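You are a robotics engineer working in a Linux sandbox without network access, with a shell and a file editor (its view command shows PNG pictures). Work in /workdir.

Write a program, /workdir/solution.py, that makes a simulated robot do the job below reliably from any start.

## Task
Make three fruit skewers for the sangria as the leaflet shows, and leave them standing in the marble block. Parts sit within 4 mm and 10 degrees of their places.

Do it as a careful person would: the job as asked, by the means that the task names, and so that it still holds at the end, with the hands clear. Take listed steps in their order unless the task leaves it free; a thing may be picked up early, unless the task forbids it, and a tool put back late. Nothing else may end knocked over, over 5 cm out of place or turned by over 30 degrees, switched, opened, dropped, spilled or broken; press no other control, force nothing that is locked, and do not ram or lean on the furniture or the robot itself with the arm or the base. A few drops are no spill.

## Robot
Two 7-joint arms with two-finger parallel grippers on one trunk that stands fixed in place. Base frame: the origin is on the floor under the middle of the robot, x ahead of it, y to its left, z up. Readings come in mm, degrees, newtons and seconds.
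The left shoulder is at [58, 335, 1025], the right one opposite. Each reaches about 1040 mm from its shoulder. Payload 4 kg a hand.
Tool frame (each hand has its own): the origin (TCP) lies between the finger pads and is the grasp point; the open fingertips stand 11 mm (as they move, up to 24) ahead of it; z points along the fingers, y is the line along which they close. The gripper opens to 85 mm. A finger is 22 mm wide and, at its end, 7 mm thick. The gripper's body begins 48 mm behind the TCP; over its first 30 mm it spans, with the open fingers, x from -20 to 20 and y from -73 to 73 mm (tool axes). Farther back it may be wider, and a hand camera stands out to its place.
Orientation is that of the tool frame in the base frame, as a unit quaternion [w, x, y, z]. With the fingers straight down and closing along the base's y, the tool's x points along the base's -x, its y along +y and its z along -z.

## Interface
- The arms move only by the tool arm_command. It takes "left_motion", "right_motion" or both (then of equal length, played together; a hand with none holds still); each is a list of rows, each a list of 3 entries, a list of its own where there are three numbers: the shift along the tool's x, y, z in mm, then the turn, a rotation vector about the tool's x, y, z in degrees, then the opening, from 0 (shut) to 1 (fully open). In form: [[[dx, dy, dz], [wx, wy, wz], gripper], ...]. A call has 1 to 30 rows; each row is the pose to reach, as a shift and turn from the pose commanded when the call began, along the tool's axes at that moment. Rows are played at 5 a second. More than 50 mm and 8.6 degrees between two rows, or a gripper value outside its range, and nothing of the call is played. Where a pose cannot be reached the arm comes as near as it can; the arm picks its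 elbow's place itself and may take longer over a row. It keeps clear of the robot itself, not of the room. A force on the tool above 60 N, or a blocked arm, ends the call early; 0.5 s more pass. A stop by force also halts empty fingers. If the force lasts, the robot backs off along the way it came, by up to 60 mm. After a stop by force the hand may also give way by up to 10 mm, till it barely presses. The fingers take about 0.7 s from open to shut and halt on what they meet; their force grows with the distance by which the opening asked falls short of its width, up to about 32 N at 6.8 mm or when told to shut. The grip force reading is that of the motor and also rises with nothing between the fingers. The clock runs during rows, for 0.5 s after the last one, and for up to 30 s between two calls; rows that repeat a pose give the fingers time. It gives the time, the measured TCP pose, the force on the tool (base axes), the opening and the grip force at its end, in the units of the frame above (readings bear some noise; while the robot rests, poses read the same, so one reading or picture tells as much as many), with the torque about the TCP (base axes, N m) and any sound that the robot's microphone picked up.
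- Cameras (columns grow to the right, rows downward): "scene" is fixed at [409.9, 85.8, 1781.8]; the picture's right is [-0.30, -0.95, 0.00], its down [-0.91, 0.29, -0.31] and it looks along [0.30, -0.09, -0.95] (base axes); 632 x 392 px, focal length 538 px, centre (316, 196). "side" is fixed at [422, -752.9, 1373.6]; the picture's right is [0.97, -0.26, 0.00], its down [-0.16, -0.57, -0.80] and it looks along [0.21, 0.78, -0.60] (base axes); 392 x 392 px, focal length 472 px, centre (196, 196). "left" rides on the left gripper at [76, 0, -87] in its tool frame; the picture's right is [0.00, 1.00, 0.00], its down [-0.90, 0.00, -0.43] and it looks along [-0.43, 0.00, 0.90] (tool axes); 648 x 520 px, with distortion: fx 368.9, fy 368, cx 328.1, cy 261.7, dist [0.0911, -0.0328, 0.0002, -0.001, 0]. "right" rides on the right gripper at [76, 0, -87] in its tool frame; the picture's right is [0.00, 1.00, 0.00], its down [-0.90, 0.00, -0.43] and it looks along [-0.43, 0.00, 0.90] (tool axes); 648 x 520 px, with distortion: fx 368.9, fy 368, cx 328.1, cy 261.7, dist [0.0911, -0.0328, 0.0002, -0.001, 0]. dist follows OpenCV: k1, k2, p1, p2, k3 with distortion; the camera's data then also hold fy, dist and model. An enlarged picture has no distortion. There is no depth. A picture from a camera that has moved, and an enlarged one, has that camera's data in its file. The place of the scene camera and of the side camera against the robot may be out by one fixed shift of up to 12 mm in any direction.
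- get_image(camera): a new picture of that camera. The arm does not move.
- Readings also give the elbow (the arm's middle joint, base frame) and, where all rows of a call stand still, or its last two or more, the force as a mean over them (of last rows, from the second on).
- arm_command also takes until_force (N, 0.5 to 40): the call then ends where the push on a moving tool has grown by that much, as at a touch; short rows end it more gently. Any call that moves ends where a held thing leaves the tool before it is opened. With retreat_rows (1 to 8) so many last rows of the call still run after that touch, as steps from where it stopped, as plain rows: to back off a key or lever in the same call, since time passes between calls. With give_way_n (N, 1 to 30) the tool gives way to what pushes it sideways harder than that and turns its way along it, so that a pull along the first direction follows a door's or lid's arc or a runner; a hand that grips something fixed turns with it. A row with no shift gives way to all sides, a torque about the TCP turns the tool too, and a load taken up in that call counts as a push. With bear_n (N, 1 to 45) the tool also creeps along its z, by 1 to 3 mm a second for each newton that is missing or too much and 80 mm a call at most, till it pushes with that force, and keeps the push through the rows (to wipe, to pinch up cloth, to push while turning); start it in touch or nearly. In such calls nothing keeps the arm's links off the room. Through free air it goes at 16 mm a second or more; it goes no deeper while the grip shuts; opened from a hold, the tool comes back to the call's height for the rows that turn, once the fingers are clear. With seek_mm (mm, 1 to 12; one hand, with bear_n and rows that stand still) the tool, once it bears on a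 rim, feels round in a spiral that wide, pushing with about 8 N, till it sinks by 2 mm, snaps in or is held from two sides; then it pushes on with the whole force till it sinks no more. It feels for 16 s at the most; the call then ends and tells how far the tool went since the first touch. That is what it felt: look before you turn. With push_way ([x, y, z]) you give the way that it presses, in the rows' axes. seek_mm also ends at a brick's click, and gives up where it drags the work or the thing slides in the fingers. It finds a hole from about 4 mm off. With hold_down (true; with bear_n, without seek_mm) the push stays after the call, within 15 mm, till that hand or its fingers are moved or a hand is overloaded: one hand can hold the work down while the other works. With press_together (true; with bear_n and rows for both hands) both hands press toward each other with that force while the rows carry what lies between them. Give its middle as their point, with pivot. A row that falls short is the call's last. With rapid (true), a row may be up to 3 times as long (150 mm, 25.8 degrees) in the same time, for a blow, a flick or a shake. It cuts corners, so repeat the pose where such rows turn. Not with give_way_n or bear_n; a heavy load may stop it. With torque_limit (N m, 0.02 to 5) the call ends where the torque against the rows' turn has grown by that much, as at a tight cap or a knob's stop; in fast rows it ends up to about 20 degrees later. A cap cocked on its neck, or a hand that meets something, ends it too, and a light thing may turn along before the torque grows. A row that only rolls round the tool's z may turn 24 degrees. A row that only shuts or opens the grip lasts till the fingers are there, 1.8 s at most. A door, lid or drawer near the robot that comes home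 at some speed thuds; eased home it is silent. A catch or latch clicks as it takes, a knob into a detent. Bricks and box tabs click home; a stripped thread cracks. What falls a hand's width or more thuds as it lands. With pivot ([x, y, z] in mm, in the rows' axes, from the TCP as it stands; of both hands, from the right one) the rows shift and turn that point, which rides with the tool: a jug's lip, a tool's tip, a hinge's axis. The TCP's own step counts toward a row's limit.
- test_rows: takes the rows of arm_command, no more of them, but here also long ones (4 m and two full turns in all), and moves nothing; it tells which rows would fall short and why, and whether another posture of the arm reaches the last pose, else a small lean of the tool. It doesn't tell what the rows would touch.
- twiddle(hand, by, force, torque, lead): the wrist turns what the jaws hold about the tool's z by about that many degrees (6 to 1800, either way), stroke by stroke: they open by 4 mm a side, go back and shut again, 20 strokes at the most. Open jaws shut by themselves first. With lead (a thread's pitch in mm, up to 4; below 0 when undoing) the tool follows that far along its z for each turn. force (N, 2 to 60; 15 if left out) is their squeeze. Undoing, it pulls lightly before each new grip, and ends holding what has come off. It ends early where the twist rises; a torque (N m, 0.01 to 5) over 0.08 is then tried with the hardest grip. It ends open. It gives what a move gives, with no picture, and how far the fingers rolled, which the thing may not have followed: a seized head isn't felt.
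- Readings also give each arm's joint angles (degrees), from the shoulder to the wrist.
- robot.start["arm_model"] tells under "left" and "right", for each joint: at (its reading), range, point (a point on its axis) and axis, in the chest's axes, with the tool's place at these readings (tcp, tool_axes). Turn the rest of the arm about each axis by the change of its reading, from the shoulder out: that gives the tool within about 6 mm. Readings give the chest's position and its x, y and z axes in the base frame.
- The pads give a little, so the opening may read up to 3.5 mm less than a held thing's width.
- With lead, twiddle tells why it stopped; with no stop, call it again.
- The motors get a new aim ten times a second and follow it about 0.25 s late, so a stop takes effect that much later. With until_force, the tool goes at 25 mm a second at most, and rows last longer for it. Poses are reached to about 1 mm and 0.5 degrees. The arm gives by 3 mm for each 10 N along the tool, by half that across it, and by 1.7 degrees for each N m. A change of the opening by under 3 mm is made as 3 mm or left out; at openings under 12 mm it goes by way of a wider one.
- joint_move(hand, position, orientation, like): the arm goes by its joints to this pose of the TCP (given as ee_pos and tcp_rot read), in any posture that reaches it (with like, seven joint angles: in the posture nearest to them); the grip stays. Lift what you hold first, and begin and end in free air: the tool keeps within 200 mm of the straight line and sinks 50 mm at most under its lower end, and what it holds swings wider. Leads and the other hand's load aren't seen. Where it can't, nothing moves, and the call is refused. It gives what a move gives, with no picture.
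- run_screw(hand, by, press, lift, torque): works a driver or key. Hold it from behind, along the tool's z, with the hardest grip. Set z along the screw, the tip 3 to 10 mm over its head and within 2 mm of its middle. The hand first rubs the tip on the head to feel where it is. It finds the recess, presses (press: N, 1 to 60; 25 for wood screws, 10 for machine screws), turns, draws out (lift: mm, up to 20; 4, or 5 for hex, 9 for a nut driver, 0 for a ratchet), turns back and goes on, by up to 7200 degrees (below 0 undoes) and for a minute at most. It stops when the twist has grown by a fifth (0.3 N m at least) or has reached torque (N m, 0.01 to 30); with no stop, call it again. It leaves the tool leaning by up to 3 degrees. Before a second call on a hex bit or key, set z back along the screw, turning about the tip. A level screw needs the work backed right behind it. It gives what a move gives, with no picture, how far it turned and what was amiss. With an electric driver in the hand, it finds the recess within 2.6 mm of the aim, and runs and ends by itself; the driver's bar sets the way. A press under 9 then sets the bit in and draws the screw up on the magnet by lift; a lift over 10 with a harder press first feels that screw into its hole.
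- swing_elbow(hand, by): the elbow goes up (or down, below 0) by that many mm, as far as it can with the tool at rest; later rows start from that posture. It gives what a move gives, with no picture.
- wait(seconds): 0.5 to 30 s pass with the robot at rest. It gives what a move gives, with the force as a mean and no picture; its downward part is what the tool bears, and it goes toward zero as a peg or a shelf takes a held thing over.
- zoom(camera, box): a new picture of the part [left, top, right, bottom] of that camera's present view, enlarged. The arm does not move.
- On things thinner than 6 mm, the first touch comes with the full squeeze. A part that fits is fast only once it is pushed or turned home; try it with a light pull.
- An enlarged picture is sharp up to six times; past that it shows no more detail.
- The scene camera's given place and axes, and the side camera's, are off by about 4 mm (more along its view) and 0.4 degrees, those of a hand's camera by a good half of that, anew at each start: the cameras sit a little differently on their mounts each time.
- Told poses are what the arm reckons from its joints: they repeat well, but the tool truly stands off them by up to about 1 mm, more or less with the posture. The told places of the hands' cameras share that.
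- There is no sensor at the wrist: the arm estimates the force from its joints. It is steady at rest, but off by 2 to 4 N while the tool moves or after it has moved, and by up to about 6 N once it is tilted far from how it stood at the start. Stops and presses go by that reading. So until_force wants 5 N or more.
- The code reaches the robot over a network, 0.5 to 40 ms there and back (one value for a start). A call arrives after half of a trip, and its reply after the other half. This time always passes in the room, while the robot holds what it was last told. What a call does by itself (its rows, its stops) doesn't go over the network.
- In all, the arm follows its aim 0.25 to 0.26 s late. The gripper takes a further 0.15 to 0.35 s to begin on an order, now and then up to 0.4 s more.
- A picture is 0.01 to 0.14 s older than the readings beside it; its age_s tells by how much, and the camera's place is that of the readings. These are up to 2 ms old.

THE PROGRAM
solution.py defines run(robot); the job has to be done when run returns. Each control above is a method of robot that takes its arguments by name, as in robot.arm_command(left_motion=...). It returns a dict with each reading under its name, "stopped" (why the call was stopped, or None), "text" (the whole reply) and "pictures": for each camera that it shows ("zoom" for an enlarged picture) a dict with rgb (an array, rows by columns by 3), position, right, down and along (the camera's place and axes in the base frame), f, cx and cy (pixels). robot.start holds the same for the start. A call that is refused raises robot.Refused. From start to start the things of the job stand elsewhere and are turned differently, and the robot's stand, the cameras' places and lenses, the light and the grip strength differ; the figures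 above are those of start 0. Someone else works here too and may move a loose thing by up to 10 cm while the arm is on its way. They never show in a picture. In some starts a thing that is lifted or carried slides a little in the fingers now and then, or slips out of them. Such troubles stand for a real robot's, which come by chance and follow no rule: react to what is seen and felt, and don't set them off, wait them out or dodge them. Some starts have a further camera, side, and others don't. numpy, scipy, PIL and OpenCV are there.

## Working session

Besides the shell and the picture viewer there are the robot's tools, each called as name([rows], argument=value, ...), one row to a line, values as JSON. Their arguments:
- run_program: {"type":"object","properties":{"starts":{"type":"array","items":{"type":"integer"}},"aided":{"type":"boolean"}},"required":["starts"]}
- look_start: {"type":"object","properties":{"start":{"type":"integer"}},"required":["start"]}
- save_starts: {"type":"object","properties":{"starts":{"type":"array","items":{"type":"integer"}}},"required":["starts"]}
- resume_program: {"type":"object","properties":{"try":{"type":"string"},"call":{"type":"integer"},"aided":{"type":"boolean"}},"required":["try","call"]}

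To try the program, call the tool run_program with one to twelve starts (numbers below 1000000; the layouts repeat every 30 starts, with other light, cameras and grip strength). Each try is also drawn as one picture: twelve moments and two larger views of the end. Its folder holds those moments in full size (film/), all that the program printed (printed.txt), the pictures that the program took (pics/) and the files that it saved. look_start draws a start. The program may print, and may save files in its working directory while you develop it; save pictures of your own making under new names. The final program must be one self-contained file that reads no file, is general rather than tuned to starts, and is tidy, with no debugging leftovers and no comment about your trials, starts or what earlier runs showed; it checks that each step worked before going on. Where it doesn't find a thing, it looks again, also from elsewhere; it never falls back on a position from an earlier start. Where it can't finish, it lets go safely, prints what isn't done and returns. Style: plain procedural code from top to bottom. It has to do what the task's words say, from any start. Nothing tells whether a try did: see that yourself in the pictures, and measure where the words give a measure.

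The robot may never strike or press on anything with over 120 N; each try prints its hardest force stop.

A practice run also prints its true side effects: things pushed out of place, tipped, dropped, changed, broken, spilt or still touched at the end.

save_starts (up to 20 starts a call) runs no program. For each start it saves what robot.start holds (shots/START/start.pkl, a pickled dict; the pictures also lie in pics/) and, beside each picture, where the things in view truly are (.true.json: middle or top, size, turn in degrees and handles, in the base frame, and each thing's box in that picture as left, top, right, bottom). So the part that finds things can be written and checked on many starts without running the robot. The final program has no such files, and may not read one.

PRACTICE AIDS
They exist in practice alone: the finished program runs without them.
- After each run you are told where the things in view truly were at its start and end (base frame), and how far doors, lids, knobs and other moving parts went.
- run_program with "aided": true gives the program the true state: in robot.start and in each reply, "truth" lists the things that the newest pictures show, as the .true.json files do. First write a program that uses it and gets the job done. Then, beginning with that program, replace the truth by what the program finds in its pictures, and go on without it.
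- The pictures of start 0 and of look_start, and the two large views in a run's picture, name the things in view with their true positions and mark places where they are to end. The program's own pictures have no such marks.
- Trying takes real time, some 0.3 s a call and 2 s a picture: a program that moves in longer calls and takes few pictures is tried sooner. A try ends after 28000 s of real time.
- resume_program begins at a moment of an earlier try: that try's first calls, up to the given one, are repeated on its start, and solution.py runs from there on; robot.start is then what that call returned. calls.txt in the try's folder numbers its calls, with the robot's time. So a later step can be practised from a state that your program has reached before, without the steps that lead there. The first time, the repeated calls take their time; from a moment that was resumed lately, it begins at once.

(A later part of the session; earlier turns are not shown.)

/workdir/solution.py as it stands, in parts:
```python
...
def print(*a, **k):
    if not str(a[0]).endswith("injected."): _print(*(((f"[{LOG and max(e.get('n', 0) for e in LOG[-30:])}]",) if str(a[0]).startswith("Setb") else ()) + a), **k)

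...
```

```bash
cd /workdir; sed -n 380,740p w/main.py
```

```text
def told_camera(job, hand):
    """A hand's camera in its tool frame, as the robot tells it at the start."""
    pic, (position, axes) = job.robot.start["pictures"][hand], pose(job, hand)
    view = np.array([pic["right"], pic["down"], pic["along"]])
    return Record(place=(pic["position"] - position) @ axes, axes=view @ axes, gains=np.ones(3), calibrated=False)


def calibrate(job, hand, pic):
    """Find how the camera sits on its mount from the open fingers, and its white from the board below."""
    camera, (position, axes) = job.cameras[hand], pose(job, hand)
    y = job.reply[hand + "_opening"] / 2
    finger = np.concatenate([pieces([[11, y + 6.5, 5], [11, y + 6.5, -5]], 5),
                             pieces([[9, y + 1, 11], [9, y + 6, 11]], 2.5),
                             pieces([[-6, y - 0.1, 11], [6, y - 0.1, 11]], 6),
                             pieces([[-11, y + 0.1, -22], [-11, y + 0.1, 2]], 8)])
    edges = position + np.concatenate([finger, finger[:, ::-1] * [1, -1, 1]]) @ axes.T
    view = camera.axes @ axes.T
    error, quality = fit_edges(pic, pic["log"][..., 0], lambda shift: edges - shift @ view, (0, 0, 0), (7, 7, 12))
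    if quality < 0.6:
        raise Setback(f"the {hand} camera does not show the fingers well")
    pixels = pic["rgb"].reshape(-1, 3)
    white = np.median(pixels[pixels.min(1) >= np.percentile(pixels.min(1), 88)], axis=0)
    camera.place, camera.gains, camera.calibrated = camera.place + error @ camera.axes, white.mean() / white, True


# ---------------------------------------------------------------- finding things

def top_view(pic, heights):
    """The picture as a map of the table, for things at these heights; black where it is hidden or too slantwise."""
    x, y = np.indices(MAP_SIZE) + MAP_CORNER[:, None, None]
    pixels = project(pic, np.stack([x, y, np.broadcast_to(heights, MAP_SIZE)], -1))
    near = apart((x, y), pic["position"]) < 110 + 0.8 * (pic["position"][2] - TABLE)
    return sample(pic["rgb"] * pic["clear"][..., None], pixels) * near[..., None]


def white_mask(rgb):
    _, saturation, value = cv2.split(cv2.cvtColor(rgb, cv2.COLOR_RGB2HSV))
    return (saturation < 0.2) & (value > 0.25 * np.percentile(value, 99))


def colour_mask(rgb, kind, on_white=False):
    hue, saturation, value = cv2.split(cv2.cvtColor(rgb, cv2.COLOR_RGB2HSV))
    low, high, least = PARTS[kind].colour
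    mask = ((hue - low) % 360 < high - low) & (saturation > least) & (value > 12)
    if kind == "orange" and mask.any():     # the table has the same hue, but is duller and darker
        chroma = saturation * value
        flesh = mask & ((saturation > 0.78) | (chroma > 1.7 * np.median(chroma[mask])))
        mask &= on_white | (cv2.blur(flesh.astype(np.float32), (9, 9)) > 0.15)
    return mask


def match_shape(mask, outline, yaws, least):
    """Where in a map's mask this outline is filled and has a free rim: (score, place, yaw), best first."""
    size = int(np.linalg.norm(outline, axis=1).max()) + 6
    best, best_yaw = np.zeros(MAP_SIZE, np.float32), np.zeros(MAP_SIZE)
    for yaw in yaws:
        corners = np.round(16 * (turned(outline, yaw)[:, 1::-1] + size)).astype(np.int32)
        inside = cv2.fillConvexPoly(np.zeros((2 * size + 1,) * 2, np.float32), corners, 1, shift=4)
        rim = cv2.dilate(inside, cv2.getStructuringElement(cv2.MORPH_ELLIPSE, (11, 11))) - inside
        kernel = inside / inside.sum() - rim / rim.sum()
        score = cv2.filter2D(mask.astype(np.float32), -1, kernel, borderType=cv2.BORDER_CONSTANT)
        best_yaw[score > best] = yaw
        best = np.maximum(best, score)
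    found = []
    while best.max() > least and len(found) < 8:
        cell = np.unravel_index(best.argmax(), MAP_SIZE)
        found.append((best[cell], np.append(MAP_CORNER + cell, 0.0), best_yaw[cell]))
        taken = cells(found[-1][1] + 1.6 * turned(outline, best_yaw[cell]))
        cv2.fillConvexPoly(best, np.ascontiguousarray(taken[:, ::-1]), 0)
    return found


def fit_block(pic, block, span):
    """The block as this picture shows it, within span of where it is taken to be; None if it is not there."""
    outline = pieces(rectangle(BLOCK_WIDTH, BLOCK_LENGTH), 24)
    outward = turned((outline[:, 1] - outline[:, 0]), block.yaw - 90)
    facing = ((pic["position"] - block.top - turned(outline[:, 0], block.yaw)) * outward).sum(1) > 0
    outline[facing, :, 2] = TABLE - BLOCK_TOP       # a side that shows is outlined by its foot
    mouth = pieces(rectangle(SOCKET_WIDTH, SOCKET_WIDTH)[::-1], 8.5)
    edges = np.concatenate([outline] + [mouth + [0, k * SOCKET_PITCH, -0.5] for k in (1, 0, -1)])
    found, quality = fit_edges(pic, pic["log"][..., 2], lambda p: p[:3] + turned(edges, p[3]),
                               (*block.top, block.yaw), (*span, 3))
    return Record(top=found[:3], yaw=found[3]) if quality > 0.35 else None


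def find_block(pic):
    mask = white_mask(top_view(pic, BLOCK_TOP))
    for _, place, yaw in match_shape(mask, rectangle(BLOCK_WIDTH + 2, BLOCK_LENGTH), range(-60, 61, 3), 0.4):
        block = fit_block(pic, Record(top=place + BLOCK_TOP * UP, yaw=yaw), (10, 10, 2))
        if block and block.top[0] < LEAFLET_X:
            return block
    return None


def find_board(pic):
    """The corners of the board below the camera."""
    mask = white_mask(top_view(pic, BOARD)).astype(np.uint8)
    mask[LEAFLET_X - MAP_CORNER[0] - 5:] = 0
    mask = cv2.morphologyEx(mask, cv2.MORPH_OPEN, np.ones((7, 7), np.uint8))
    outlines = cv2.findContours(mask, cv2.RETR_EXTERNAL, cv2.CHAIN_APPROX_SIMPLE)[0]
    if not outlines:
        raise Setback("no board is seen")
    return cv2.boxPoints(cv2.minAreaRect(max(outlines, key=cv2.contourArea)))[:, ::-1] + MAP_CORNER


def pin_direction(view, place, yaw):
    """The heading of the pin that leaves a handle lying along yaw; None if it has none."""
    turns = np.tile(np.arange(-8, 8.1, 0.5), 2)
    yaws = yaw + turns + np.repeat([0, 180], len(turns) // 2)
    lines = np.array([place + np.arange(34, 120, 2)[:, None] * heading(turn) for turn in yaws])
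    odds = np.where(view.any(axis=2), colour_mask(view, "skewer"), 0.3).astype(np.float32)
    scores = sample(cv2.GaussianBlur(odds, (0, 0), 1.5), (lines[..., :2] - MAP_CORNER)[..., ::-1]).mean(1)
    scores -= 0.002 * np.abs(turns)
    return yaws[scores.argmax()] if scores.max() > 0.25 else None


def behind_stack(job, hand, pic, point):
    """Whether the camera sees this point through or close by a skewer that stands in the block."""
    heights = np.arange(BLOCK_TOP + 5, BLOCK_TOP + 135, 5)
    ray = point + np.outer((heights - point[2]) / (pic["position"][2] - point[2]), pic["position"] - point)
    return any(stack and apart(ray.T, socket(job.blocks[hand], index)).min() < 20
               for index, stack in enumerate(job.stacks))


def detect(job, hand, pic):
    """The loose things that a picture shows, wholly or in part."""
    matches = []
    for kind, part in PARTS.items():
        mask = np.all([colour_mask(top_view(pic, job.ground + level), kind, job.ground > TABLE)
                       for level in part.levels], axis=0)
        if kind == "skewer":
            view = top_view(pic, job.ground + part.height / 2)
            handles = match_shape(mask, rectangle(HANDLE_LENGTH, part.width), range(0, 180, 5), 0.3)
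            matches += [(score, kind, place, pin_direction(view, place, yaw)) for score, place, yaw in handles]
        else:
            mask = cv2.morphologyEx(mask.astype(np.uint8), cv2.MORPH_CLOSE, np.ones((5, 5), np.uint8))
            discs = match_shape(mask, circle(part.width / 2 - 1), [0], 0.3)
            matches += [(score, kind, place, yaw) for score, place, yaw in discs]
    found = []
    for score, kind, place, yaw in sorted(matches, key=lambda match: -match[0]):
        place[2] = job.ground[tuple(cells(place))]
        on_leaflet = place[0] > LEAFLET_X - 10 and abs(place[1]) < LEAFLET_HALF_WIDTH + 60
        taken = any(apart(place, other.at) < PARTS[other.kind].width / 2 + 4 for other in found)
        if yaw is not None and not (on_leaflet or taken or behind_stack(job, hand, pic, place)):
            found.append(Record(kind=kind, at=place, yaw=yaw, lean=0, sure=score > 0.48))
    return found


def scan(job, hand, pic):
    """Bring the list of loose things up to date with a picture. A faint match only confirms what is known."""
    def in_view(thing):
        return seen[tuple(cells(footprint(thing, 2)).T)].mean() > 0.9 and not behind_stack(job, hand, pic, thing.at)

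    def among(thing, others, distance):
        return any(other.kind == thing.kind and apart(other.at, thing.at) < distance for other in others)

    seen = np.all([top_view(pic, job.ground + level).any(axis=2) for level in (1, 15)], axis=0)
    found = detect(job, hand, pic)
    kept = [thing for thing in job.things if not in_view(thing) or among(thing, found, 12)]
    plain = [thing for thing in found if thing.sure and in_view(thing)]
    things = plain + [thing for thing in kept if not among(thing, plain, 25)]
    job.things = things + [thing for thing in found if thing.sure and not among(thing, things, 35)]


def view_from(job, hand, position):
    """A picture of the table, taken straight down."""
    travel(job, hand, np.array(position, float), (0, CAMERA_DOWN_TILT), settle=2)
    return look(job, hand)


def survey(job, shift):
    """Look over the whole table with both hands: the boards, the block and all loose things."""
    sides, middles, fronts, ground = [], [], [], np.full(MAP_SIZE, TABLE, np.float32)
    for hand, side in SIDE.items():
        use(job, hand)
        set_opening(job, hand, 85)
        pic = view_from(job, hand, (630 + shift, 275 * side, 1000))
        if not job.cameras[hand].calibrated:
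            calibrate(job, hand, pic)
            pic = look(job, hand)
        sides.append((hand, pic))
        raise_map(ground, find_board(pic), BOARD)
        fronts.append((hand, view_from(job, hand, (560 + shift, 170 * side, 1000))))
        middles.append((hand, view_from(job, hand, (640 + shift, 0, 960))))
        hidden = any("orange" in stack for stack in job.stacks)
        block = job.blocks[hand] if hidden else find_block(middles[-1][1])
        if not block:
            raise Setback("the block is not seen")
        job.blocks[hand] = block
        raise_map(ground, block.top + turned(rectangle(BLOCK_WIDTH, BLOCK_LENGTH), block.yaw), BLOCK_TOP)
    job.ground, job.things = ground, []
    for hand, pic in fronts + middles + sides:
        scan(job, hand, pic)


def fit_handle(pic, foot, yaw, span, sunk=False):
    """The foot of an upright handle that is seen from behind and above; None if it doesn't show."""
    half, top = PARTS["skewer"].width / 2 - 0.2, HANDLE_LENGTH - 0.2
    side = [pieces([[0, -half, top], [6, -half, top]], 6), pieces([[half, 1 - half, top], [half, -3.8, top]], 1)]
    if not sunk:
        side.append(pieces([[-half, 0, 0.2], [-half, 2 - half, 0.2]], 2))
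        side.append(pieces([[-half, -half, 3], [-half, -half, 15]], 6))
    edges = np.concatenate(side + [part[:, ::-1] * [1, -1, 1] for part in side])
    hue, saturation, _ = cv2.split(cv2.cvtColor(pic["rgb"], cv2.COLOR_RGB2HSV))
    bamboo = np.interp(hue, [28, 35, 50, 60], [0, 1, 1, 0]) * np.interp(saturation, [0.25, 0.42], [0, 1])
    shift, quality = fit_edges(pic, bamboo, lambda shift: foot + turned(edges + shift, yaw), (0, 0, 0), span, 0.7)
    return foot + turned(shift, yaw) if quality > 0.4 else None


def fit_pin(pic, tip, yaw):
    """The tip of a standing pin that is seen from behind and above; None if it doesn't show."""
    side = pieces([[1.1, 0, 0], [0.95, 0.55, 0], [0.4, 1, 0], [0.7, 2.4, -10], [0, 2.5, -15], [0, 2.5, -30]], 4)
    edges = np.concatenate([side, side * [1, -1, 1]])
    fits = [fit_edges(pic, pic["log"], lambda shift: tip + turned(edges + [*shift, 0], yaw), (ahead, 0), (3, 11))
            for ahead in (-10, -5, 0, 5, 10)]
    shift, quality = max(fits, key=lambda fit: fit[1])
    return tip + turned([*shift, 0], yaw) if quality > 0.72 else None


def find_tip(pic, near, radius):
    """The tip of a pin in a fruit's shade, which shows as a dark dot; None if there is none within radius of near."""
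    offsets = np.moveaxis(np.mgrid[-radius - 2:radius + 2:0.1, -radius - 2:radius + 2:0.1], 0, -1)
    places = near + np.pad(offsets, ((0, 0), (0, 0), (0, 1)))
    view = cv2.GaussianBlur(sample(pic["log"][..., 0], project(pic, places), cv2.BORDER_REPLICATE), (0, 0), 2)
    rim = np.sort([np.roll(view, np.round(step[:2]).astype(int), (0, 1)) for step in circle(14, 12)[1:]], axis=0)
    core = np.max([np.roll(view, np.round(step[:2]).astype(int), (0, 1)) for step in circle(4, 6)[1:]], axis=0)
    scores = (rim[:6].mean(0) - core) * (np.linalg.norm(offsets, axis=2) < radius)
    return places[np.unravel_index(scores.argmax(), scores.shape)] if scores.max() > 0.15 else None


def fit_bore(pic, kind, foot, span):
    """The lower end of the bore of an upright fruit that is seen from above; None if it doesn't show."""
    edges = np.concatenate([pieces(circle(radius) + height * UP, 99) for radius, height in PARTS[kind].rings])
    found, quality = fit_edges(pic, pic["log"], lambda place: place + edges, foot, span)
    return found if quality > 0.48 else None


def fit_tipped(pic, kind, at):
    """The place of a fruit that lies on its side, the lean of its bore, and the heading of its top."""
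    part, fits = PARTS[kind], []
    for lean, yaw in product(part.leans, range(0, 360, 10)):
        turn = Rotation.from_euler("yz", [lean, yaw], degrees=True)
        rings = [at + 15 * UP + turn.apply(circle(radius, 16) + (height - part.height / 2) * UP)
                 for radius, height in part.profile]
        points = np.concatenate(rings)
        hull = points[cv2.convexHull(project(pic, points).astype(np.float32), returnPoints=False)[:, 0]]
        face = rings[:2] if lean > 105 else rings[-2:] if lean < 75 else []
        edges = np.concatenate([pieces(line, 99) for line in [[*hull, hull[0]], *face]])
        shift, quality = fit_edges(pic, pic["log"], lambda shift: edges + [*shift, 0], (0, 0), (6, 6))
        fits.append((quality, at + [*shift, 0], lean, yaw))
    return max(fits, key=lambda fit: fit[0])[1:]


def examine(job, hand, sought):
    """Look afresh at the things below the hand, and closely at how the sought fruit lies."""
    scan(job, hand, look(job, hand))
    for thing in job.things:
        if thing.kind == sought.kind != "skewer" and apart(thing.at, sought.at) < 12:
            part = PARTS[thing.kind]
            pic = look(job, hand, thing.at + part.height / 2 * UP, 1.2 * part.width + 26)
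            foot = fit_bore(pic, thing.kind, thing.at, (8, 8, 6))
            if foot is not None:
                thing.at[:2] = foot[:2]
            elif part.leans:
                thing.at, thing.lean, thing.yaw = fit_tipped(pic, thing.kind, thing.at)


# ---------------------------------------------------------------- picking up and laying down

def way(cost, yaw, tilt, width, ahead=0, end=None):
    """A way to take a thing: across that width, so far ahead of its middle.

    A thing that cannot be used as it is taken is first laid down again, with the hand at the tilt end.
    """
    return Record(cost=cost, angles=np.array([yaw, tilt], float), width=width, ahead=ahead, end=end)


def ways_for_skewer(job, skewer):
    """By the sides of its handle or, with no room there, by the handle's ends. Those nearest the block go first."""
    width, on_block = PARTS["skewer"].width, job.ground[tuple(cells(pin_outline(skewer)).T)].max() == BLOCK_TOP
    cost = -skewer.at[0] / 5 - 200 * on_block
    ways = [way(cost + abs(tilt + 22), skewer.yaw, tilt, width, 15) for tilt in (-28, -22, -16, -10) if not on_block]
    ways += [way(cost + 100 + abs(tilt - 40) / 4, skewer.yaw + turn, tilt, width, end=tilt)
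             for turn in (0, 180) for tilt in (-20, 0, 20, 40, 55)]
    return ways + [way(cost + 150, skewer.yaw + turn, 40, HANDLE_LENGTH, -12, end=40) for turn in (-90, 90)]


def ways_for_fruit(fruit, side):
    """From any side. One that has tipped over goes first, taken so that the hand can turn it upright."""
    ways, width = [], PARTS[fruit.kind].width
    for yaw in range(-180, 180, 10):
        cost = abs(yaw + 50 * side) / 5 - fruit.at[1] / 20
        if not fruit.lean:
            ways.append(way(cost, yaw, THREADING_TILT, width))
            ways += [way(cost + 150, yaw, tilt, width, end=tilt) for tilt in (0, 20, 60)]
            continue
        ahead, _, up = Rotation.from_euler("yz", [fruit.lean, fruit.yaw - yaw], degrees=True).apply(UP)
        for tilt in (-40, -28, -10, 20, 40, 50, 62):
            needed = tilt + np.degrees(np.arctan2(ahead, up))
            end = np.clip(needed, *TABLE_TILTS)
            left = np.degrees(np.arccos(min(1, np.hypot(ahead, up) * np.cos(np.radians(needed - end)))))
            ways.append(way(cost + 5 * min(left, 30) + abs(tilt - 40) / 10 - 300, yaw, tilt, width, end=end))
    return ways


def grasp_of(thing, hand, taken, spare):
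    """The pose in which the pads, opened spare mm wider than a thing, hold it that way just above the ground."""
    yaw, tilt = taken.angles
    lean, waist = np.radians(max(abs(tilt), 1)), min(8 + PARTS[thing.kind].height / 8, 12)
    pad_middle = (min(waist / np.tan(lean), 22 * np.cos(lean)) - waist * np.tan(lean)) / 2
    ahead = np.copysign(1, tilt) * (fingertip(taken.width) * np.sin(lean) - 11 * np.cos(lean) + pad_middle)
    position = thing.at + (taken.ahead - ahead) * heading(yaw) + (finger_drop(tilt, taken.width) + 1) * UP
    return Record(thing=thing, hand=hand, angles=np.array([unwrapped(hand, yaw), tilt]), position=position,
                  width=taken.width, opening=taken.width + spare, end=taken.end)


def strain(hand, position, angles):
    """How awkward it is for the arm to come down to a pose."""
    reach = stretch(hand, position + 40 * UP, angles)
    crossing = -SIDE[hand] * (position - 310 * attitude(*angles)[:, 2])[1]
    twist = abs(unwrapped(hand, angles[0]) * SIDE[hand] + 15)
    return 0.5 * max(0, reach - 710) ** 2 + 2 * max(0, 380 - reach) + 0.3 * max(0, crossing) + 4 * max(0, twist - 145)


def alike(grasp, other, degrees, distance):
    return (grasp.hand == other.hand and np.linalg.norm(grasp.angles - other.angles) < degrees
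            and apart(grasp.thing.at, other.thing.at) < distance)


def choose_grasp(job, kind, last=None):
    """The easiest grasp, with room for the hand, on any loose thing of this kind; the last one while it will do."""
    options = []
    for thing in [thing for thing in job.things if thing.kind == kind]:
        maps = obstacle_maps(job, job.hand, but=thing)
        for (hand, side), spare in product(SIDE.items(), (14, 6)):
            for taken in ways_for_skewer(job, thing) if kind == "skewer" else ways_for_fruit(thing, side):
                grasp = grasp_of(thing, hand, taken, spare)
                cost = taken.cost + strain(hand, grasp.position, grasp.angles) + 2 * (14 - spare)
                cost += 80 * sum(alike(grasp, tried, 25, 15) for tried in job.tried)
                options.append((cost - 20 * bool(last and alike(grasp, last, 5, 15)), grasp, maps))
    least, best = 3 * BLOCKED, None
    for cost, grasp, maps in sorted(options, key=lambda option: option[0]):
        if cost < least:
            body = grasp.position + hand_points(grasp.opening) @ attitude(*grasp.angles).T
            cost += min(crowding(maps, body, -1), 200 + crowding(maps, body + (BOARD - TABLE) * UP, -1))
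            if cost < least and crowding(maps, body + 40 * UP) < BLOCKED:
                least, best = cost, grasp
    if not best:
        raise Setback(f"no loose {kind} is seen within reach")
    return best


def reach_for(job, kind):
    """Bring the open fingers round a thing of this kind, following it if it has been moved."""
    grasp = None
    for _ in range(8):
        planned = choose_grasp(job, kind, grasp)
        hand = planned.hand
        use(job, hand)
```

```bash
cd /workdir; sed -n 740,1120p w/main.py
```

```text
        use(job, hand)
        job.opening[hand] = planned.opening
        job.tried.append(planned)
        travel(job, hand, planned.position + 55 * UP, planned.angles, settle=2)
        job.tried.pop()
        if not planned.thing.lean:
            examine(job, hand, planned.thing)
        grasp = choose_grasp(job, kind, planned)
        if not alike(grasp, planned, 5, 7):
            continue
        job.opening[hand] = grasp.opening
        job.tried.append(grasp)
        move(job, hand, grasp.position + 42 * UP, grasp.angles, settle=1)
        lower(job, hand, grasp.position + 8 * UP, step=5)
        height = lower(job, hand, grasp.position - 14 * UP, grasp.position[2] + 4, step=2)
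        rise = height - finger_drop(grasp.angles[1], grasp.opening) - grasp.thing.at[2]
        if rise < BOARD - TABLE + 2:
            grasp.ground = grasp.thing.at[2] + rise
            move(job, hand, grasp.position + rise * UP, settle=1)
            if grasp.end is not None:
                return grasp
            examine(job, hand, grasp.thing)
            for thing in job.things:
                if thing.kind == kind and not thing.lean and apart(thing.at, grasp.thing.at) < 4:
                    grasp.thing = thing
                    return grasp
        move(job, hand, pose(job, hand)[0] + 55 * UP, step=20)
    raise Setback(f"the fingers did not get round a {kind}")


def close_on(job, grasp):
    """Shut the fingers on the thing between them and lift it a little."""
    hand, thing, part = grasp.hand, grasp.thing, PARTS[grasp.thing.kind]
    set_opening(job, hand, 0)
    if not grasp.width - 10 < job.reply[hand + "_opening"] < grasp.width + 2:
        set_opening(job, hand, grasp.opening)
        raise Setback(f"the fingers did not close on the {thing.kind}")
    position, axes = pose(job, hand)
    foot = np.append(thing.at[:2], grasp.ground)
    if thing.kind == "skewer":
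        foot += part.width / 2 * UP - HANDLE_LENGTH / 2 * heading(thing.yaw)
        points = foot - 8 * UP + np.outer(np.arange(0, HANDLE_LENGTH + PIN_LENGTH, 5), heading(thing.yaw))
    else:
        points = np.concatenate([foot + circle(part.width / 2) + height * UP for height in (0, part.height)])
    job.things = [other for other in job.things if other is not thing]
    job.load = Record(kind=thing.kind, grasp=grasp, foot=(foot - position) @ axes * [1, 0, 1],
                      points=(points - position) @ axes, least=8, tried_yaws=[])
    move(job, hand, position + 42 * UP, step=15)


def put_down(job):
    """Lay the held thing on a free spot in front of the block, where it is easy to take again."""
    hand, load, grasp = job.hand, job.load, job.load.grasp
    crosswise = load.kind == "skewer" or grasp.thing.lean > 0
    maps, options = obstacle_maps(job, hand), []
    for bearing in range(-180, 180, 30):
        yaw = unwrapped(hand, bearing - crosswise * (grasp.thing.yaw - grasp.angles[0]))
        angles = (yaw, grasp.angles[1] if grasp.end is None else grasp.end)
        body = np.concatenate([hand_points(grasp.width + 14), load.points]) @ attitude(*angles).T
        room = circle(PARTS[load.kind].width / 2 + 28) + 10 * attitude(*angles)[:, 2]
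        room[:, 2] = body[:, 2].min()
        turning = crosswise * abs(abs(bearing) - 90) / 2 + abs(yaw - job.angles[hand][0]) / 15
        turning += 80 * sum(abs(yaw - tried) < 45 for tried in load.tried_yaws)
        for x, y in product(range(570, 700, 30), range(-100, 101, 50)):
            spot = np.array([x, y, TABLE - body[:, 2].min()])
            cost = turning + apart(spot, (630, 0)) / 10 + strain(hand, spot, angles)
            cost += crowding(maps, spot + body, -2) + crowding(maps, spot + room, -2) / 3
            options.append((cost, spot, angles))
    _, spot, angles = min(options, key=lambda option: option[0])
    load.tried_yaws.append(angles[0])
    travel(job, hand, spot + 45 * UP, angles, step=25)
    lower(job, hand, spot - 14 * UP, spot[2] + 6)
    move(job, hand, pose(job, hand)[0] + UP)
    job.load = None
    set_opening(job, hand, grasp.width + 14)
    move(job, hand, pose(job, hand)[0] + 55 * UP, step=20)
    scan(job, hand, view_from(job, hand, (spot[0] - 40, spot[1], 960)))


def pick(job, kind):
    """Take a loose thing of this kind, ready for use; one that lies badly is first laid down afresh."""
    for _ in range(5):
        park(job, job.hand)
        grasp = reach_for(job, kind)
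        close_on(job, grasp)
        if grasp.end is None:
            return
        put_down(job)
    raise Setback(f"the {kind} does not come to lie as it should")


# ---------------------------------------------------------------- putting together

def holding_at(job, foot, angles):
    """Where the TCP has to be for the foot of the held thing to be at that point."""
    return foot - attitude(*angles) @ job.load.foot


def held_foot(job):
    """Where the foot of the held thing is reckoned to be."""
    position, axes = pose(job, job.hand)
    return position + axes @ job.load.foot


def note_foot(job, foot):
    """Keep how the held thing sits in the fingers, given where a picture shows its foot."""
    if foot is None:
        raise Setback(f"the {job.load.kind} does not sit in the fingers as it should")
    position, axes = pose(job, job.hand)
    job.load.foot = (foot - position) @ axes


def aim_at_socket(job, mouth, yaw):
    """Look at the held handle and the socket below it; returns where the socket's mouth is."""
    pic = look(job, job.hand, held_foot(job) + 36 * UP, 80)
    note_foot(job, fit_handle(pic, held_foot(job), yaw, (4, 2, 20)))
    half = SOCKET_WIDTH / 2
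    rim = turned(np.concatenate([pieces([[3 - half, -half, 0], [0.5 - half, -half, 0]], 1.2),
                                 pieces([[-half, 2 - half, 0], [-half, half - 2, 0]], 3),
                                 pieces([[0.5 - half, half, 0], [3 - half, half, 0]], 1.2)]) - 0.8 * UP, yaw)
    shift, quality = fit_edges(pic, pic["log"][..., 2], lambda shift: mouth + rim + [*shift, 0], (0, 0), (5, 5))
    return mouth + [*shift, 0] if quality > 0.7 else mouth


def handle_is_in(job, mouth, yaw):
    """Whether the held handle stands deep in the socket, also if it has slid in the fingers."""
    foot = held_foot(job)
    if foot[2] > mouth[2] - SOCKET_DEPTH + 4:
        foot = fit_handle(look(job, job.hand, foot + 36 * UP, 80), foot - 8 * UP, yaw, (0.1, 2, 16), sunk=True)
    return foot is not None and foot[2] < mouth[2] - SOCKET_DEPTH / 2


def stand_skewer(job, index):
    """Turn the held skewer upright and let its handle down into a socket."""
    hand, block = job.hand, job.blocks[job.hand]
    angles = (block.yaw, job.load.grasp.angles[1] + 90)
    front = block.top - 135 * heading(block.yaw) + SIDE[hand] * SOCKET_PITCH / 2 * heading(block.yaw + 90)
    travel(job, hand, holding_at(job, front + 28 * UP, angles), angles, step=25, settle=2)
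    block = fit_block(look(job, hand), block, (10, 10, 8))
    if not block:
        raise Setback("the block is not where it was")
    mouth, angles = socket(block, index), (block.yaw, angles[1])
    move(job, hand, holding_at(job, mouth + 28 * UP - 60 * heading(block.yaw), angles), angles, step=25)
    move(job, hand, holding_at(job, mouth + 24 * UP, angles), step=25, settle=2)
    for attempt in range(3):
        mouth = aim_at_socket(job, mouth, block.yaw)
        lower(job, hand, holding_at(job, mouth + 9 * UP, angles), step=5)
        if not handle_is_in(job, mouth, block.yaw):
            mouth = aim_at_socket(job, mouth, block.yaw)
            at_mouth = holding_at(job, mouth, angles)
            lower(job, hand, at_mouth + 4 * UP)
            lower(job, hand, at_mouth - (SOCKET_DEPTH + 12) * UP, at_mouth[2] - SOCKET_DEPTH + 4, step=2)
        if attempt and not handle_is_in(job, mouth, block.yaw):
            command(job, hand, [(np.zeros(3), np.zeros(3))] * 3, bear_n=8, seek_mm=3,
                    push_way=list(-UP @ pose(job, hand)[1]))
        if handle_is_in(job, mouth, block.yaw):
            return let_go(job, hand)
        move(job, hand, pose(job, hand)[0] + 22 * UP, step=10, settle=2)
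    raise Setback("the handle does not go into the socket")


def look_down_bore(job):
    """Find how the held fruit sits in the fingers; returns the picture."""
    pic = look(job, job.hand, held_foot(job), 1.2 * PARTS[job.load.kind].width + 16)
    note_foot(job, fit_bore(pic, job.load.kind, held_foot(job), (7, 4, 10)))
    return pic


def sight_pin(job, index):
    """Where the tip of a standing skewer is, as seen from just in front of it."""
    hand, yaw = job.hand, job.blocks[job.hand].yaw
    tip = seat(job, hand, index, 0) + PIN_LENGTH * UP
    for back in (67, 77, 59):
        travel(job, hand, tip + 38 * UP - back * heading(yaw), (yaw, THREADING_TILT), step=25, settle=2)
        seen = fit_pin(look(job, hand, tip - 10 * UP, 40), tip, yaw)
        if seen is not None:
            return seen
    raise Setback("the pin is not where it should be")


def aim_at_pin(job, tip, angles):
    """Bring the held fruit's bore over a pin's tip, looking through it; returns where the tip is."""
    for _ in range(4):
        move(job, job.hand, holding_at(job, tip + 10 * UP, angles), step=20, settle=2)
        pic = look_down_bore(job)
        foot = held_foot(job)
        sight = foot - pic["position"]
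        seen = find_tip(pic, foot + sight * (tip[2] - foot[2]) / sight[2], 2.8)
        tip = tip if seen is None else seen
        if apart(tip, foot) < 1.5:
            break
    return tip


def thread_fruit(job, index):
    """Carry the held fruit to a skewer, low over the table, and slide it down the pin."""
    hand, block = job.hand, job.blocks[job.hand]
    angles, ahead = (block.yaw, THREADING_TILT), heading(block.yaw)
    rest = seat(job, hand, index, len(job.stacks[index]) - 1)
    tip = seat(job, hand, index, 0) + PIN_LENGTH * UP
    here = pose(job, hand)[0]
    front = holding_at(job, tip - 115 * ahead, angles)
    if here[0] > front[0]:
        travel(job, hand, np.array([front[0], *here[1:]]), job.load.grasp.angles, step=25)
    travel(job, hand, np.array([*front[:2], here[2]]), angles, step=25)
    move(job, hand, front + 12 * UP, step=25)
    tip = sight_pin(job, index)
    look_down_bore(job)
    for _ in range(3):
        tip = aim_at_pin(job, tip, angles)
        at_tip = holding_at(job, tip, angles)
        lower(job, hand, at_tip + 5 * UP)
        if lower(job, hand, at_tip - 16 * UP, step=2, force=6) < at_tip[2] - 12:
            seated = holding_at(job, np.append(tip[:2], rest[2]), angles)
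            lower(job, hand, seated + 8 * UP, step=5)
            if lower(job, hand, seated - 12 * UP, seated[2] + 5, step=2, force=6) > seated[2] - 6:
                return let_go(job, hand)
        move(job, hand, np.append(pose(job, hand)[0][:2], at_tip[2] + 10), step=10)
    raise Setback(f"the {job.load.kind} does not go onto the pin")


def let_go(job, hand):
    """Open the fingers and draw them back from a skewer in the block."""
    kind, job.load = job.load.kind, None
    position, axes = pose(job, hand)
    move(job, hand, position + 0.5 * UP)
    set_opening(job, hand, PARTS[kind].width + 14)
    move(job, hand, position - 55 * axes[:, 2] + 10 * UP, step=15)


def in_place(job, kind, index):
    """Look whether a skewer, or a fruit on it, is where it belongs."""
    hand, part, layer = job.hand, PARTS[kind], len(job.stacks[index]) - 1
    yaw = job.blocks[hand].yaw
    rest = seat(job, hand, index, max(layer, 0))
    travel(job, hand, rest + 40 * UP - 105 * heading(yaw), (yaw, 55), settle=1)
    heights = (-20, -10) if kind == "skewer" else (0.8 * part.height, 0.9 * part.height)
    patch = rest + turned(list(product(np.linspace(-0.33, -0.2, 5) * part.width, range(-4, 5), heights)), yaw)
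    pic = look(job, hand)
    return sample(colour_mask(pic["rgb"], kind).astype(np.float32), project(pic, patch)).mean() > 0.5


def check_fingers(job):
    """After a slip, find out whether the fingers have caught the thing again; else open them.

    A skewer that slips while it is upright drops onto its handle, with its pin still between the fingers.
    """
    hand, load, job.slipped = job.hand, job.slipped, None
    position, (yaw, tilt) = pose(job, hand)[0], job.angles[hand]
    move(job, hand, position, settle=2)
    if load.kind == "skewer":
        load.least = 0.6
        load.points = np.concatenate([load.points, load.points[:21] - load.points[21] + load.points[0]])
        if tilt > 45 and job.reply[hand + "_opening"] < load.least:
            set_opening(job, hand, 30)
            move(job, hand, position - 28 * heading(yaw), step=10, settle=1)
            set_opening(job, hand, 0)
    if job.reply[hand + "_opening"] > load.least:
        job.load = load
    else:
        set_opening(job, hand, 30)


def recover(job):
    """After a setback: rise clear, and lay down what is still held."""
    hand = job.hand
    job.angles[hand] = yaw_and_tilt(job, hand)
    if job.slipped:
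        check_fingers(job)
    position, axes = pose(job, hand)
    rise = (960 if job.angles[hand][1] > 30 else 860) - position[2]
    if rise > 0:
        command(job, hand, [(share * rise * UP @ axes, np.zeros(3)) for share in np.linspace(0.1, 1, 10)])
    if job.load:
        put_down(job)


def add_part(job, kind, index):
    """Put one part in its place, with a fresh look and another try after each setback."""
    job.tried, picked = [], False
    for attempt in range(12):
        try:
            if not job.surveyed:
                recover(job)
                if picked and in_place(job, kind, index):
                    return True
                survey(job, (0, -25, 25)[attempt % 3])
                job.surveyed, picked = True, False
            pick(job, kind)
            picked = True
            (stand_skewer if kind == "skewer" else thread_fruit)(job, index)
            if in_place(job, kind, index):
                return True
            raise Setback("it is not seen in its place")
        except (Setback, job.robot.Refused) as setback:
            print(f"Setback with the {kind} for socket {index + 1}: {setback}.")
            job.surveyed = False
    return False


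def stands_straight(job, index):
    """Look whether a skewer stands straight. One that has jammed askew in its socket is set right by its tip."""
    hand, yaw = job.hand, job.blocks[job.hand].yaw
    upright, grip = seat(job, hand, index, 0) + PIN_LENGTH * UP, 5 * UP - 7 * heading(yaw)
    for _ in range(4):
        with suppress(Setback, job.robot.Refused):
            recover(job)
            set_opening(job, hand, 48)
            tip = sight_pin(job, index)
            if apart(tip, upright) < 5:
                return True
            move(job, hand, tip + grip + 33 * UP, step=20)
            lower(job, hand, tip + grip)
            set_opening(job, hand, 0)
            move(job, hand, upright + grip, step=3)
            set_opening(job, hand, 48)
    return False


def run(robot):
    job = Record(robot=robot, reply=robot.start, hand="right", opening={hand: 85 for hand in SIDE}, load=None,
                 slipped=None, surveyed=False, blocks={}, things=[], tried=[], stacks=[[], [], []],
                 ground=np.full(MAP_SIZE, BLOCK_TOP, np.float32))
    job.cameras = {hand: told_camera(job, hand) for hand in SIDE}
    job.angles = {hand: yaw_and_tilt(job, hand) for hand in SIDE}
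    for step, kind in enumerate(PARTS):
        for index, stack in enumerate(job.stacks):
            if len(stack) == step and add_part(job, kind, index):
                stack.append(kind)
    straight = [bool(stack) and stands_straight(job, index) for index, stack in enumerate(job.stacks)]
    for _ in range(3):
        with suppress(Setback, robot.Refused):
            recover(job)
            park(job, job.hand)
            break
    for index, stack in enumerate(job.stacks):
        if len(stack) < len(PARTS):
            print(f"Skewer {index + 1} is not done: it lacks " + ", ".join(list(PARTS)[len(stack):]) + ".")
        else:
            print(f"Skewer {index + 1} is " + ("done." if straight[index] else "full, but not seen to stand straight."))
```

```bash
cd /workdir; python3 - <<'E'
import ast,collections
src=open('w/main.py').read()
t=ast.parse(src)
loads=collections.Counter(n.id for n in ast.walk(t) if isinstance(n,ast.Name) and isinstance(n.ctx,ast.Load))
for n in t.body:
    if isinstance(n,(ast.FunctionDef,ast.ClassDef)) and not loads[n.name]: print('unused def',n.name)
    if isinstance(n,ast.Assign):
        for x in ast.walk(n):
            if isinstance(x,ast.Name) and isinstance(x.ctx,ast.Store) and not loads[x.id]: print('unused const',x.id)
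    if isinstance(n,(ast.Import,ast.ImportFrom)):
        for a in n.names:
            if not loads[a.asname or a.name]: print('unused import',a.name)
for f in ast.walk(t):
    if isinstance(f,ast.FunctionDef):
        l={n.id for n in ast.walk(f) if isinstance(n,ast.Name) and isinstance(n.ctx,ast.Load)}
        s={n.id for n in ast.walk(f) if isinstance(n,ast.Name) and isinstance(n.ctx,ast.Store)}|{a.arg for a in f.args.args}
        u=s-l-{'_'}
        if u: print(f.name,u)
E
cp w/main.py w/main_v4.py; cp w/main.py solution.py; grep -n "truth\|open(" solution.py; cat w/dbg.py | head -60
```

```text
unused def run


# ======== practice-only logging ========
import pickle, traceback, sys, time as _time
LOG = []
class _Spy:
    def __init__(s, robot): s._r = robot; s.start = robot.start; s.Refused = robot.Refused; s.n = 0
    def __getattr__(s, name):
        f = getattr(s._r, name)
        def call(**kw):
            s.n += 1
            if HOOK: HOOK(s, name, kw)
            try: r = f(**kw)
            except s._r.Refused as e:
                LOG.append(dict(t='refused', name=name, kw=kw, why=str(e))); raise
            st = []; fr = sys._getframe(1)
            while fr and fr.f_code.co_name != 'run': st.append(fr.f_code.co_name); fr = fr.f_back
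            e = {k: v for k, v in r.items() if k != 'pictures'}
            e['pictures'] = {c: dict(p, rgb=cv2.imencode('.png', np.asarray(p['rgb']))[1]) for c, p in r.get('pictures', {}).items()}
            LOG.append(dict(t='call', n=s.n, name=name, kw=kw, r=e, stack=st[::-1]))
            return r
        return call
HOOK = None
def _wrap(name):
    f = globals()[name]
    def g(*a, **k):
        out = f(*a, **k)
        job = a[0] if hasattr(a[0], 'robot') else None
        keep = [x for x in a if isinstance(x, (str, int, float, tuple)) or (isinstance(x, np.ndarray) and x.size < 10)]
        LOG.append(pickle.loads(pickle.dumps(dict(t='fn', name=name, by=sys._getframe(1).f_code.co_name, args=keep, out=out,
                   load=job and job.load and (job.load.kind, job.load.foot), things=job and name == 'scan' and job.things, cams=job and name == 'calibrate' and job.cameras))))
        return out
    globals()[name] = g
for _n in 'sight_pin fit_handle fit_pin handle_is_in fit_edges fit_block find_tip fit_bore lower reach_for aim_at_socket aim_at_pin in_place pick calibrate scan choose_grasp fit_tipped close_on put_down check_fingers'.split(): _wrap(_n)
MAXSET = 30
_recover = recover
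def recover(job):
    if sys._getframe(1).f_code.co_name == 'add_part':
        job.setbacks = getattr(job, 'setbacks', 0) + 1
        if job.setbacks >= MAXSET: raise KeyError('enough setbacks')
    _recover(job)
_run = run
def run(robot):
    t0 = _time.time(); spy = _Spy(robot)
    LOG.append(dict(t='start', r={k: v for k, v in robot.start.items()}))
    try: _run(spy)
    except Exception: traceback.print_exc(file=sys.stdout)
    finally:
        pickle.dump(LOG, open('log.pkl', 'wb')); print('calls', spy.n, 'real', round(_time.time() - t0))
```

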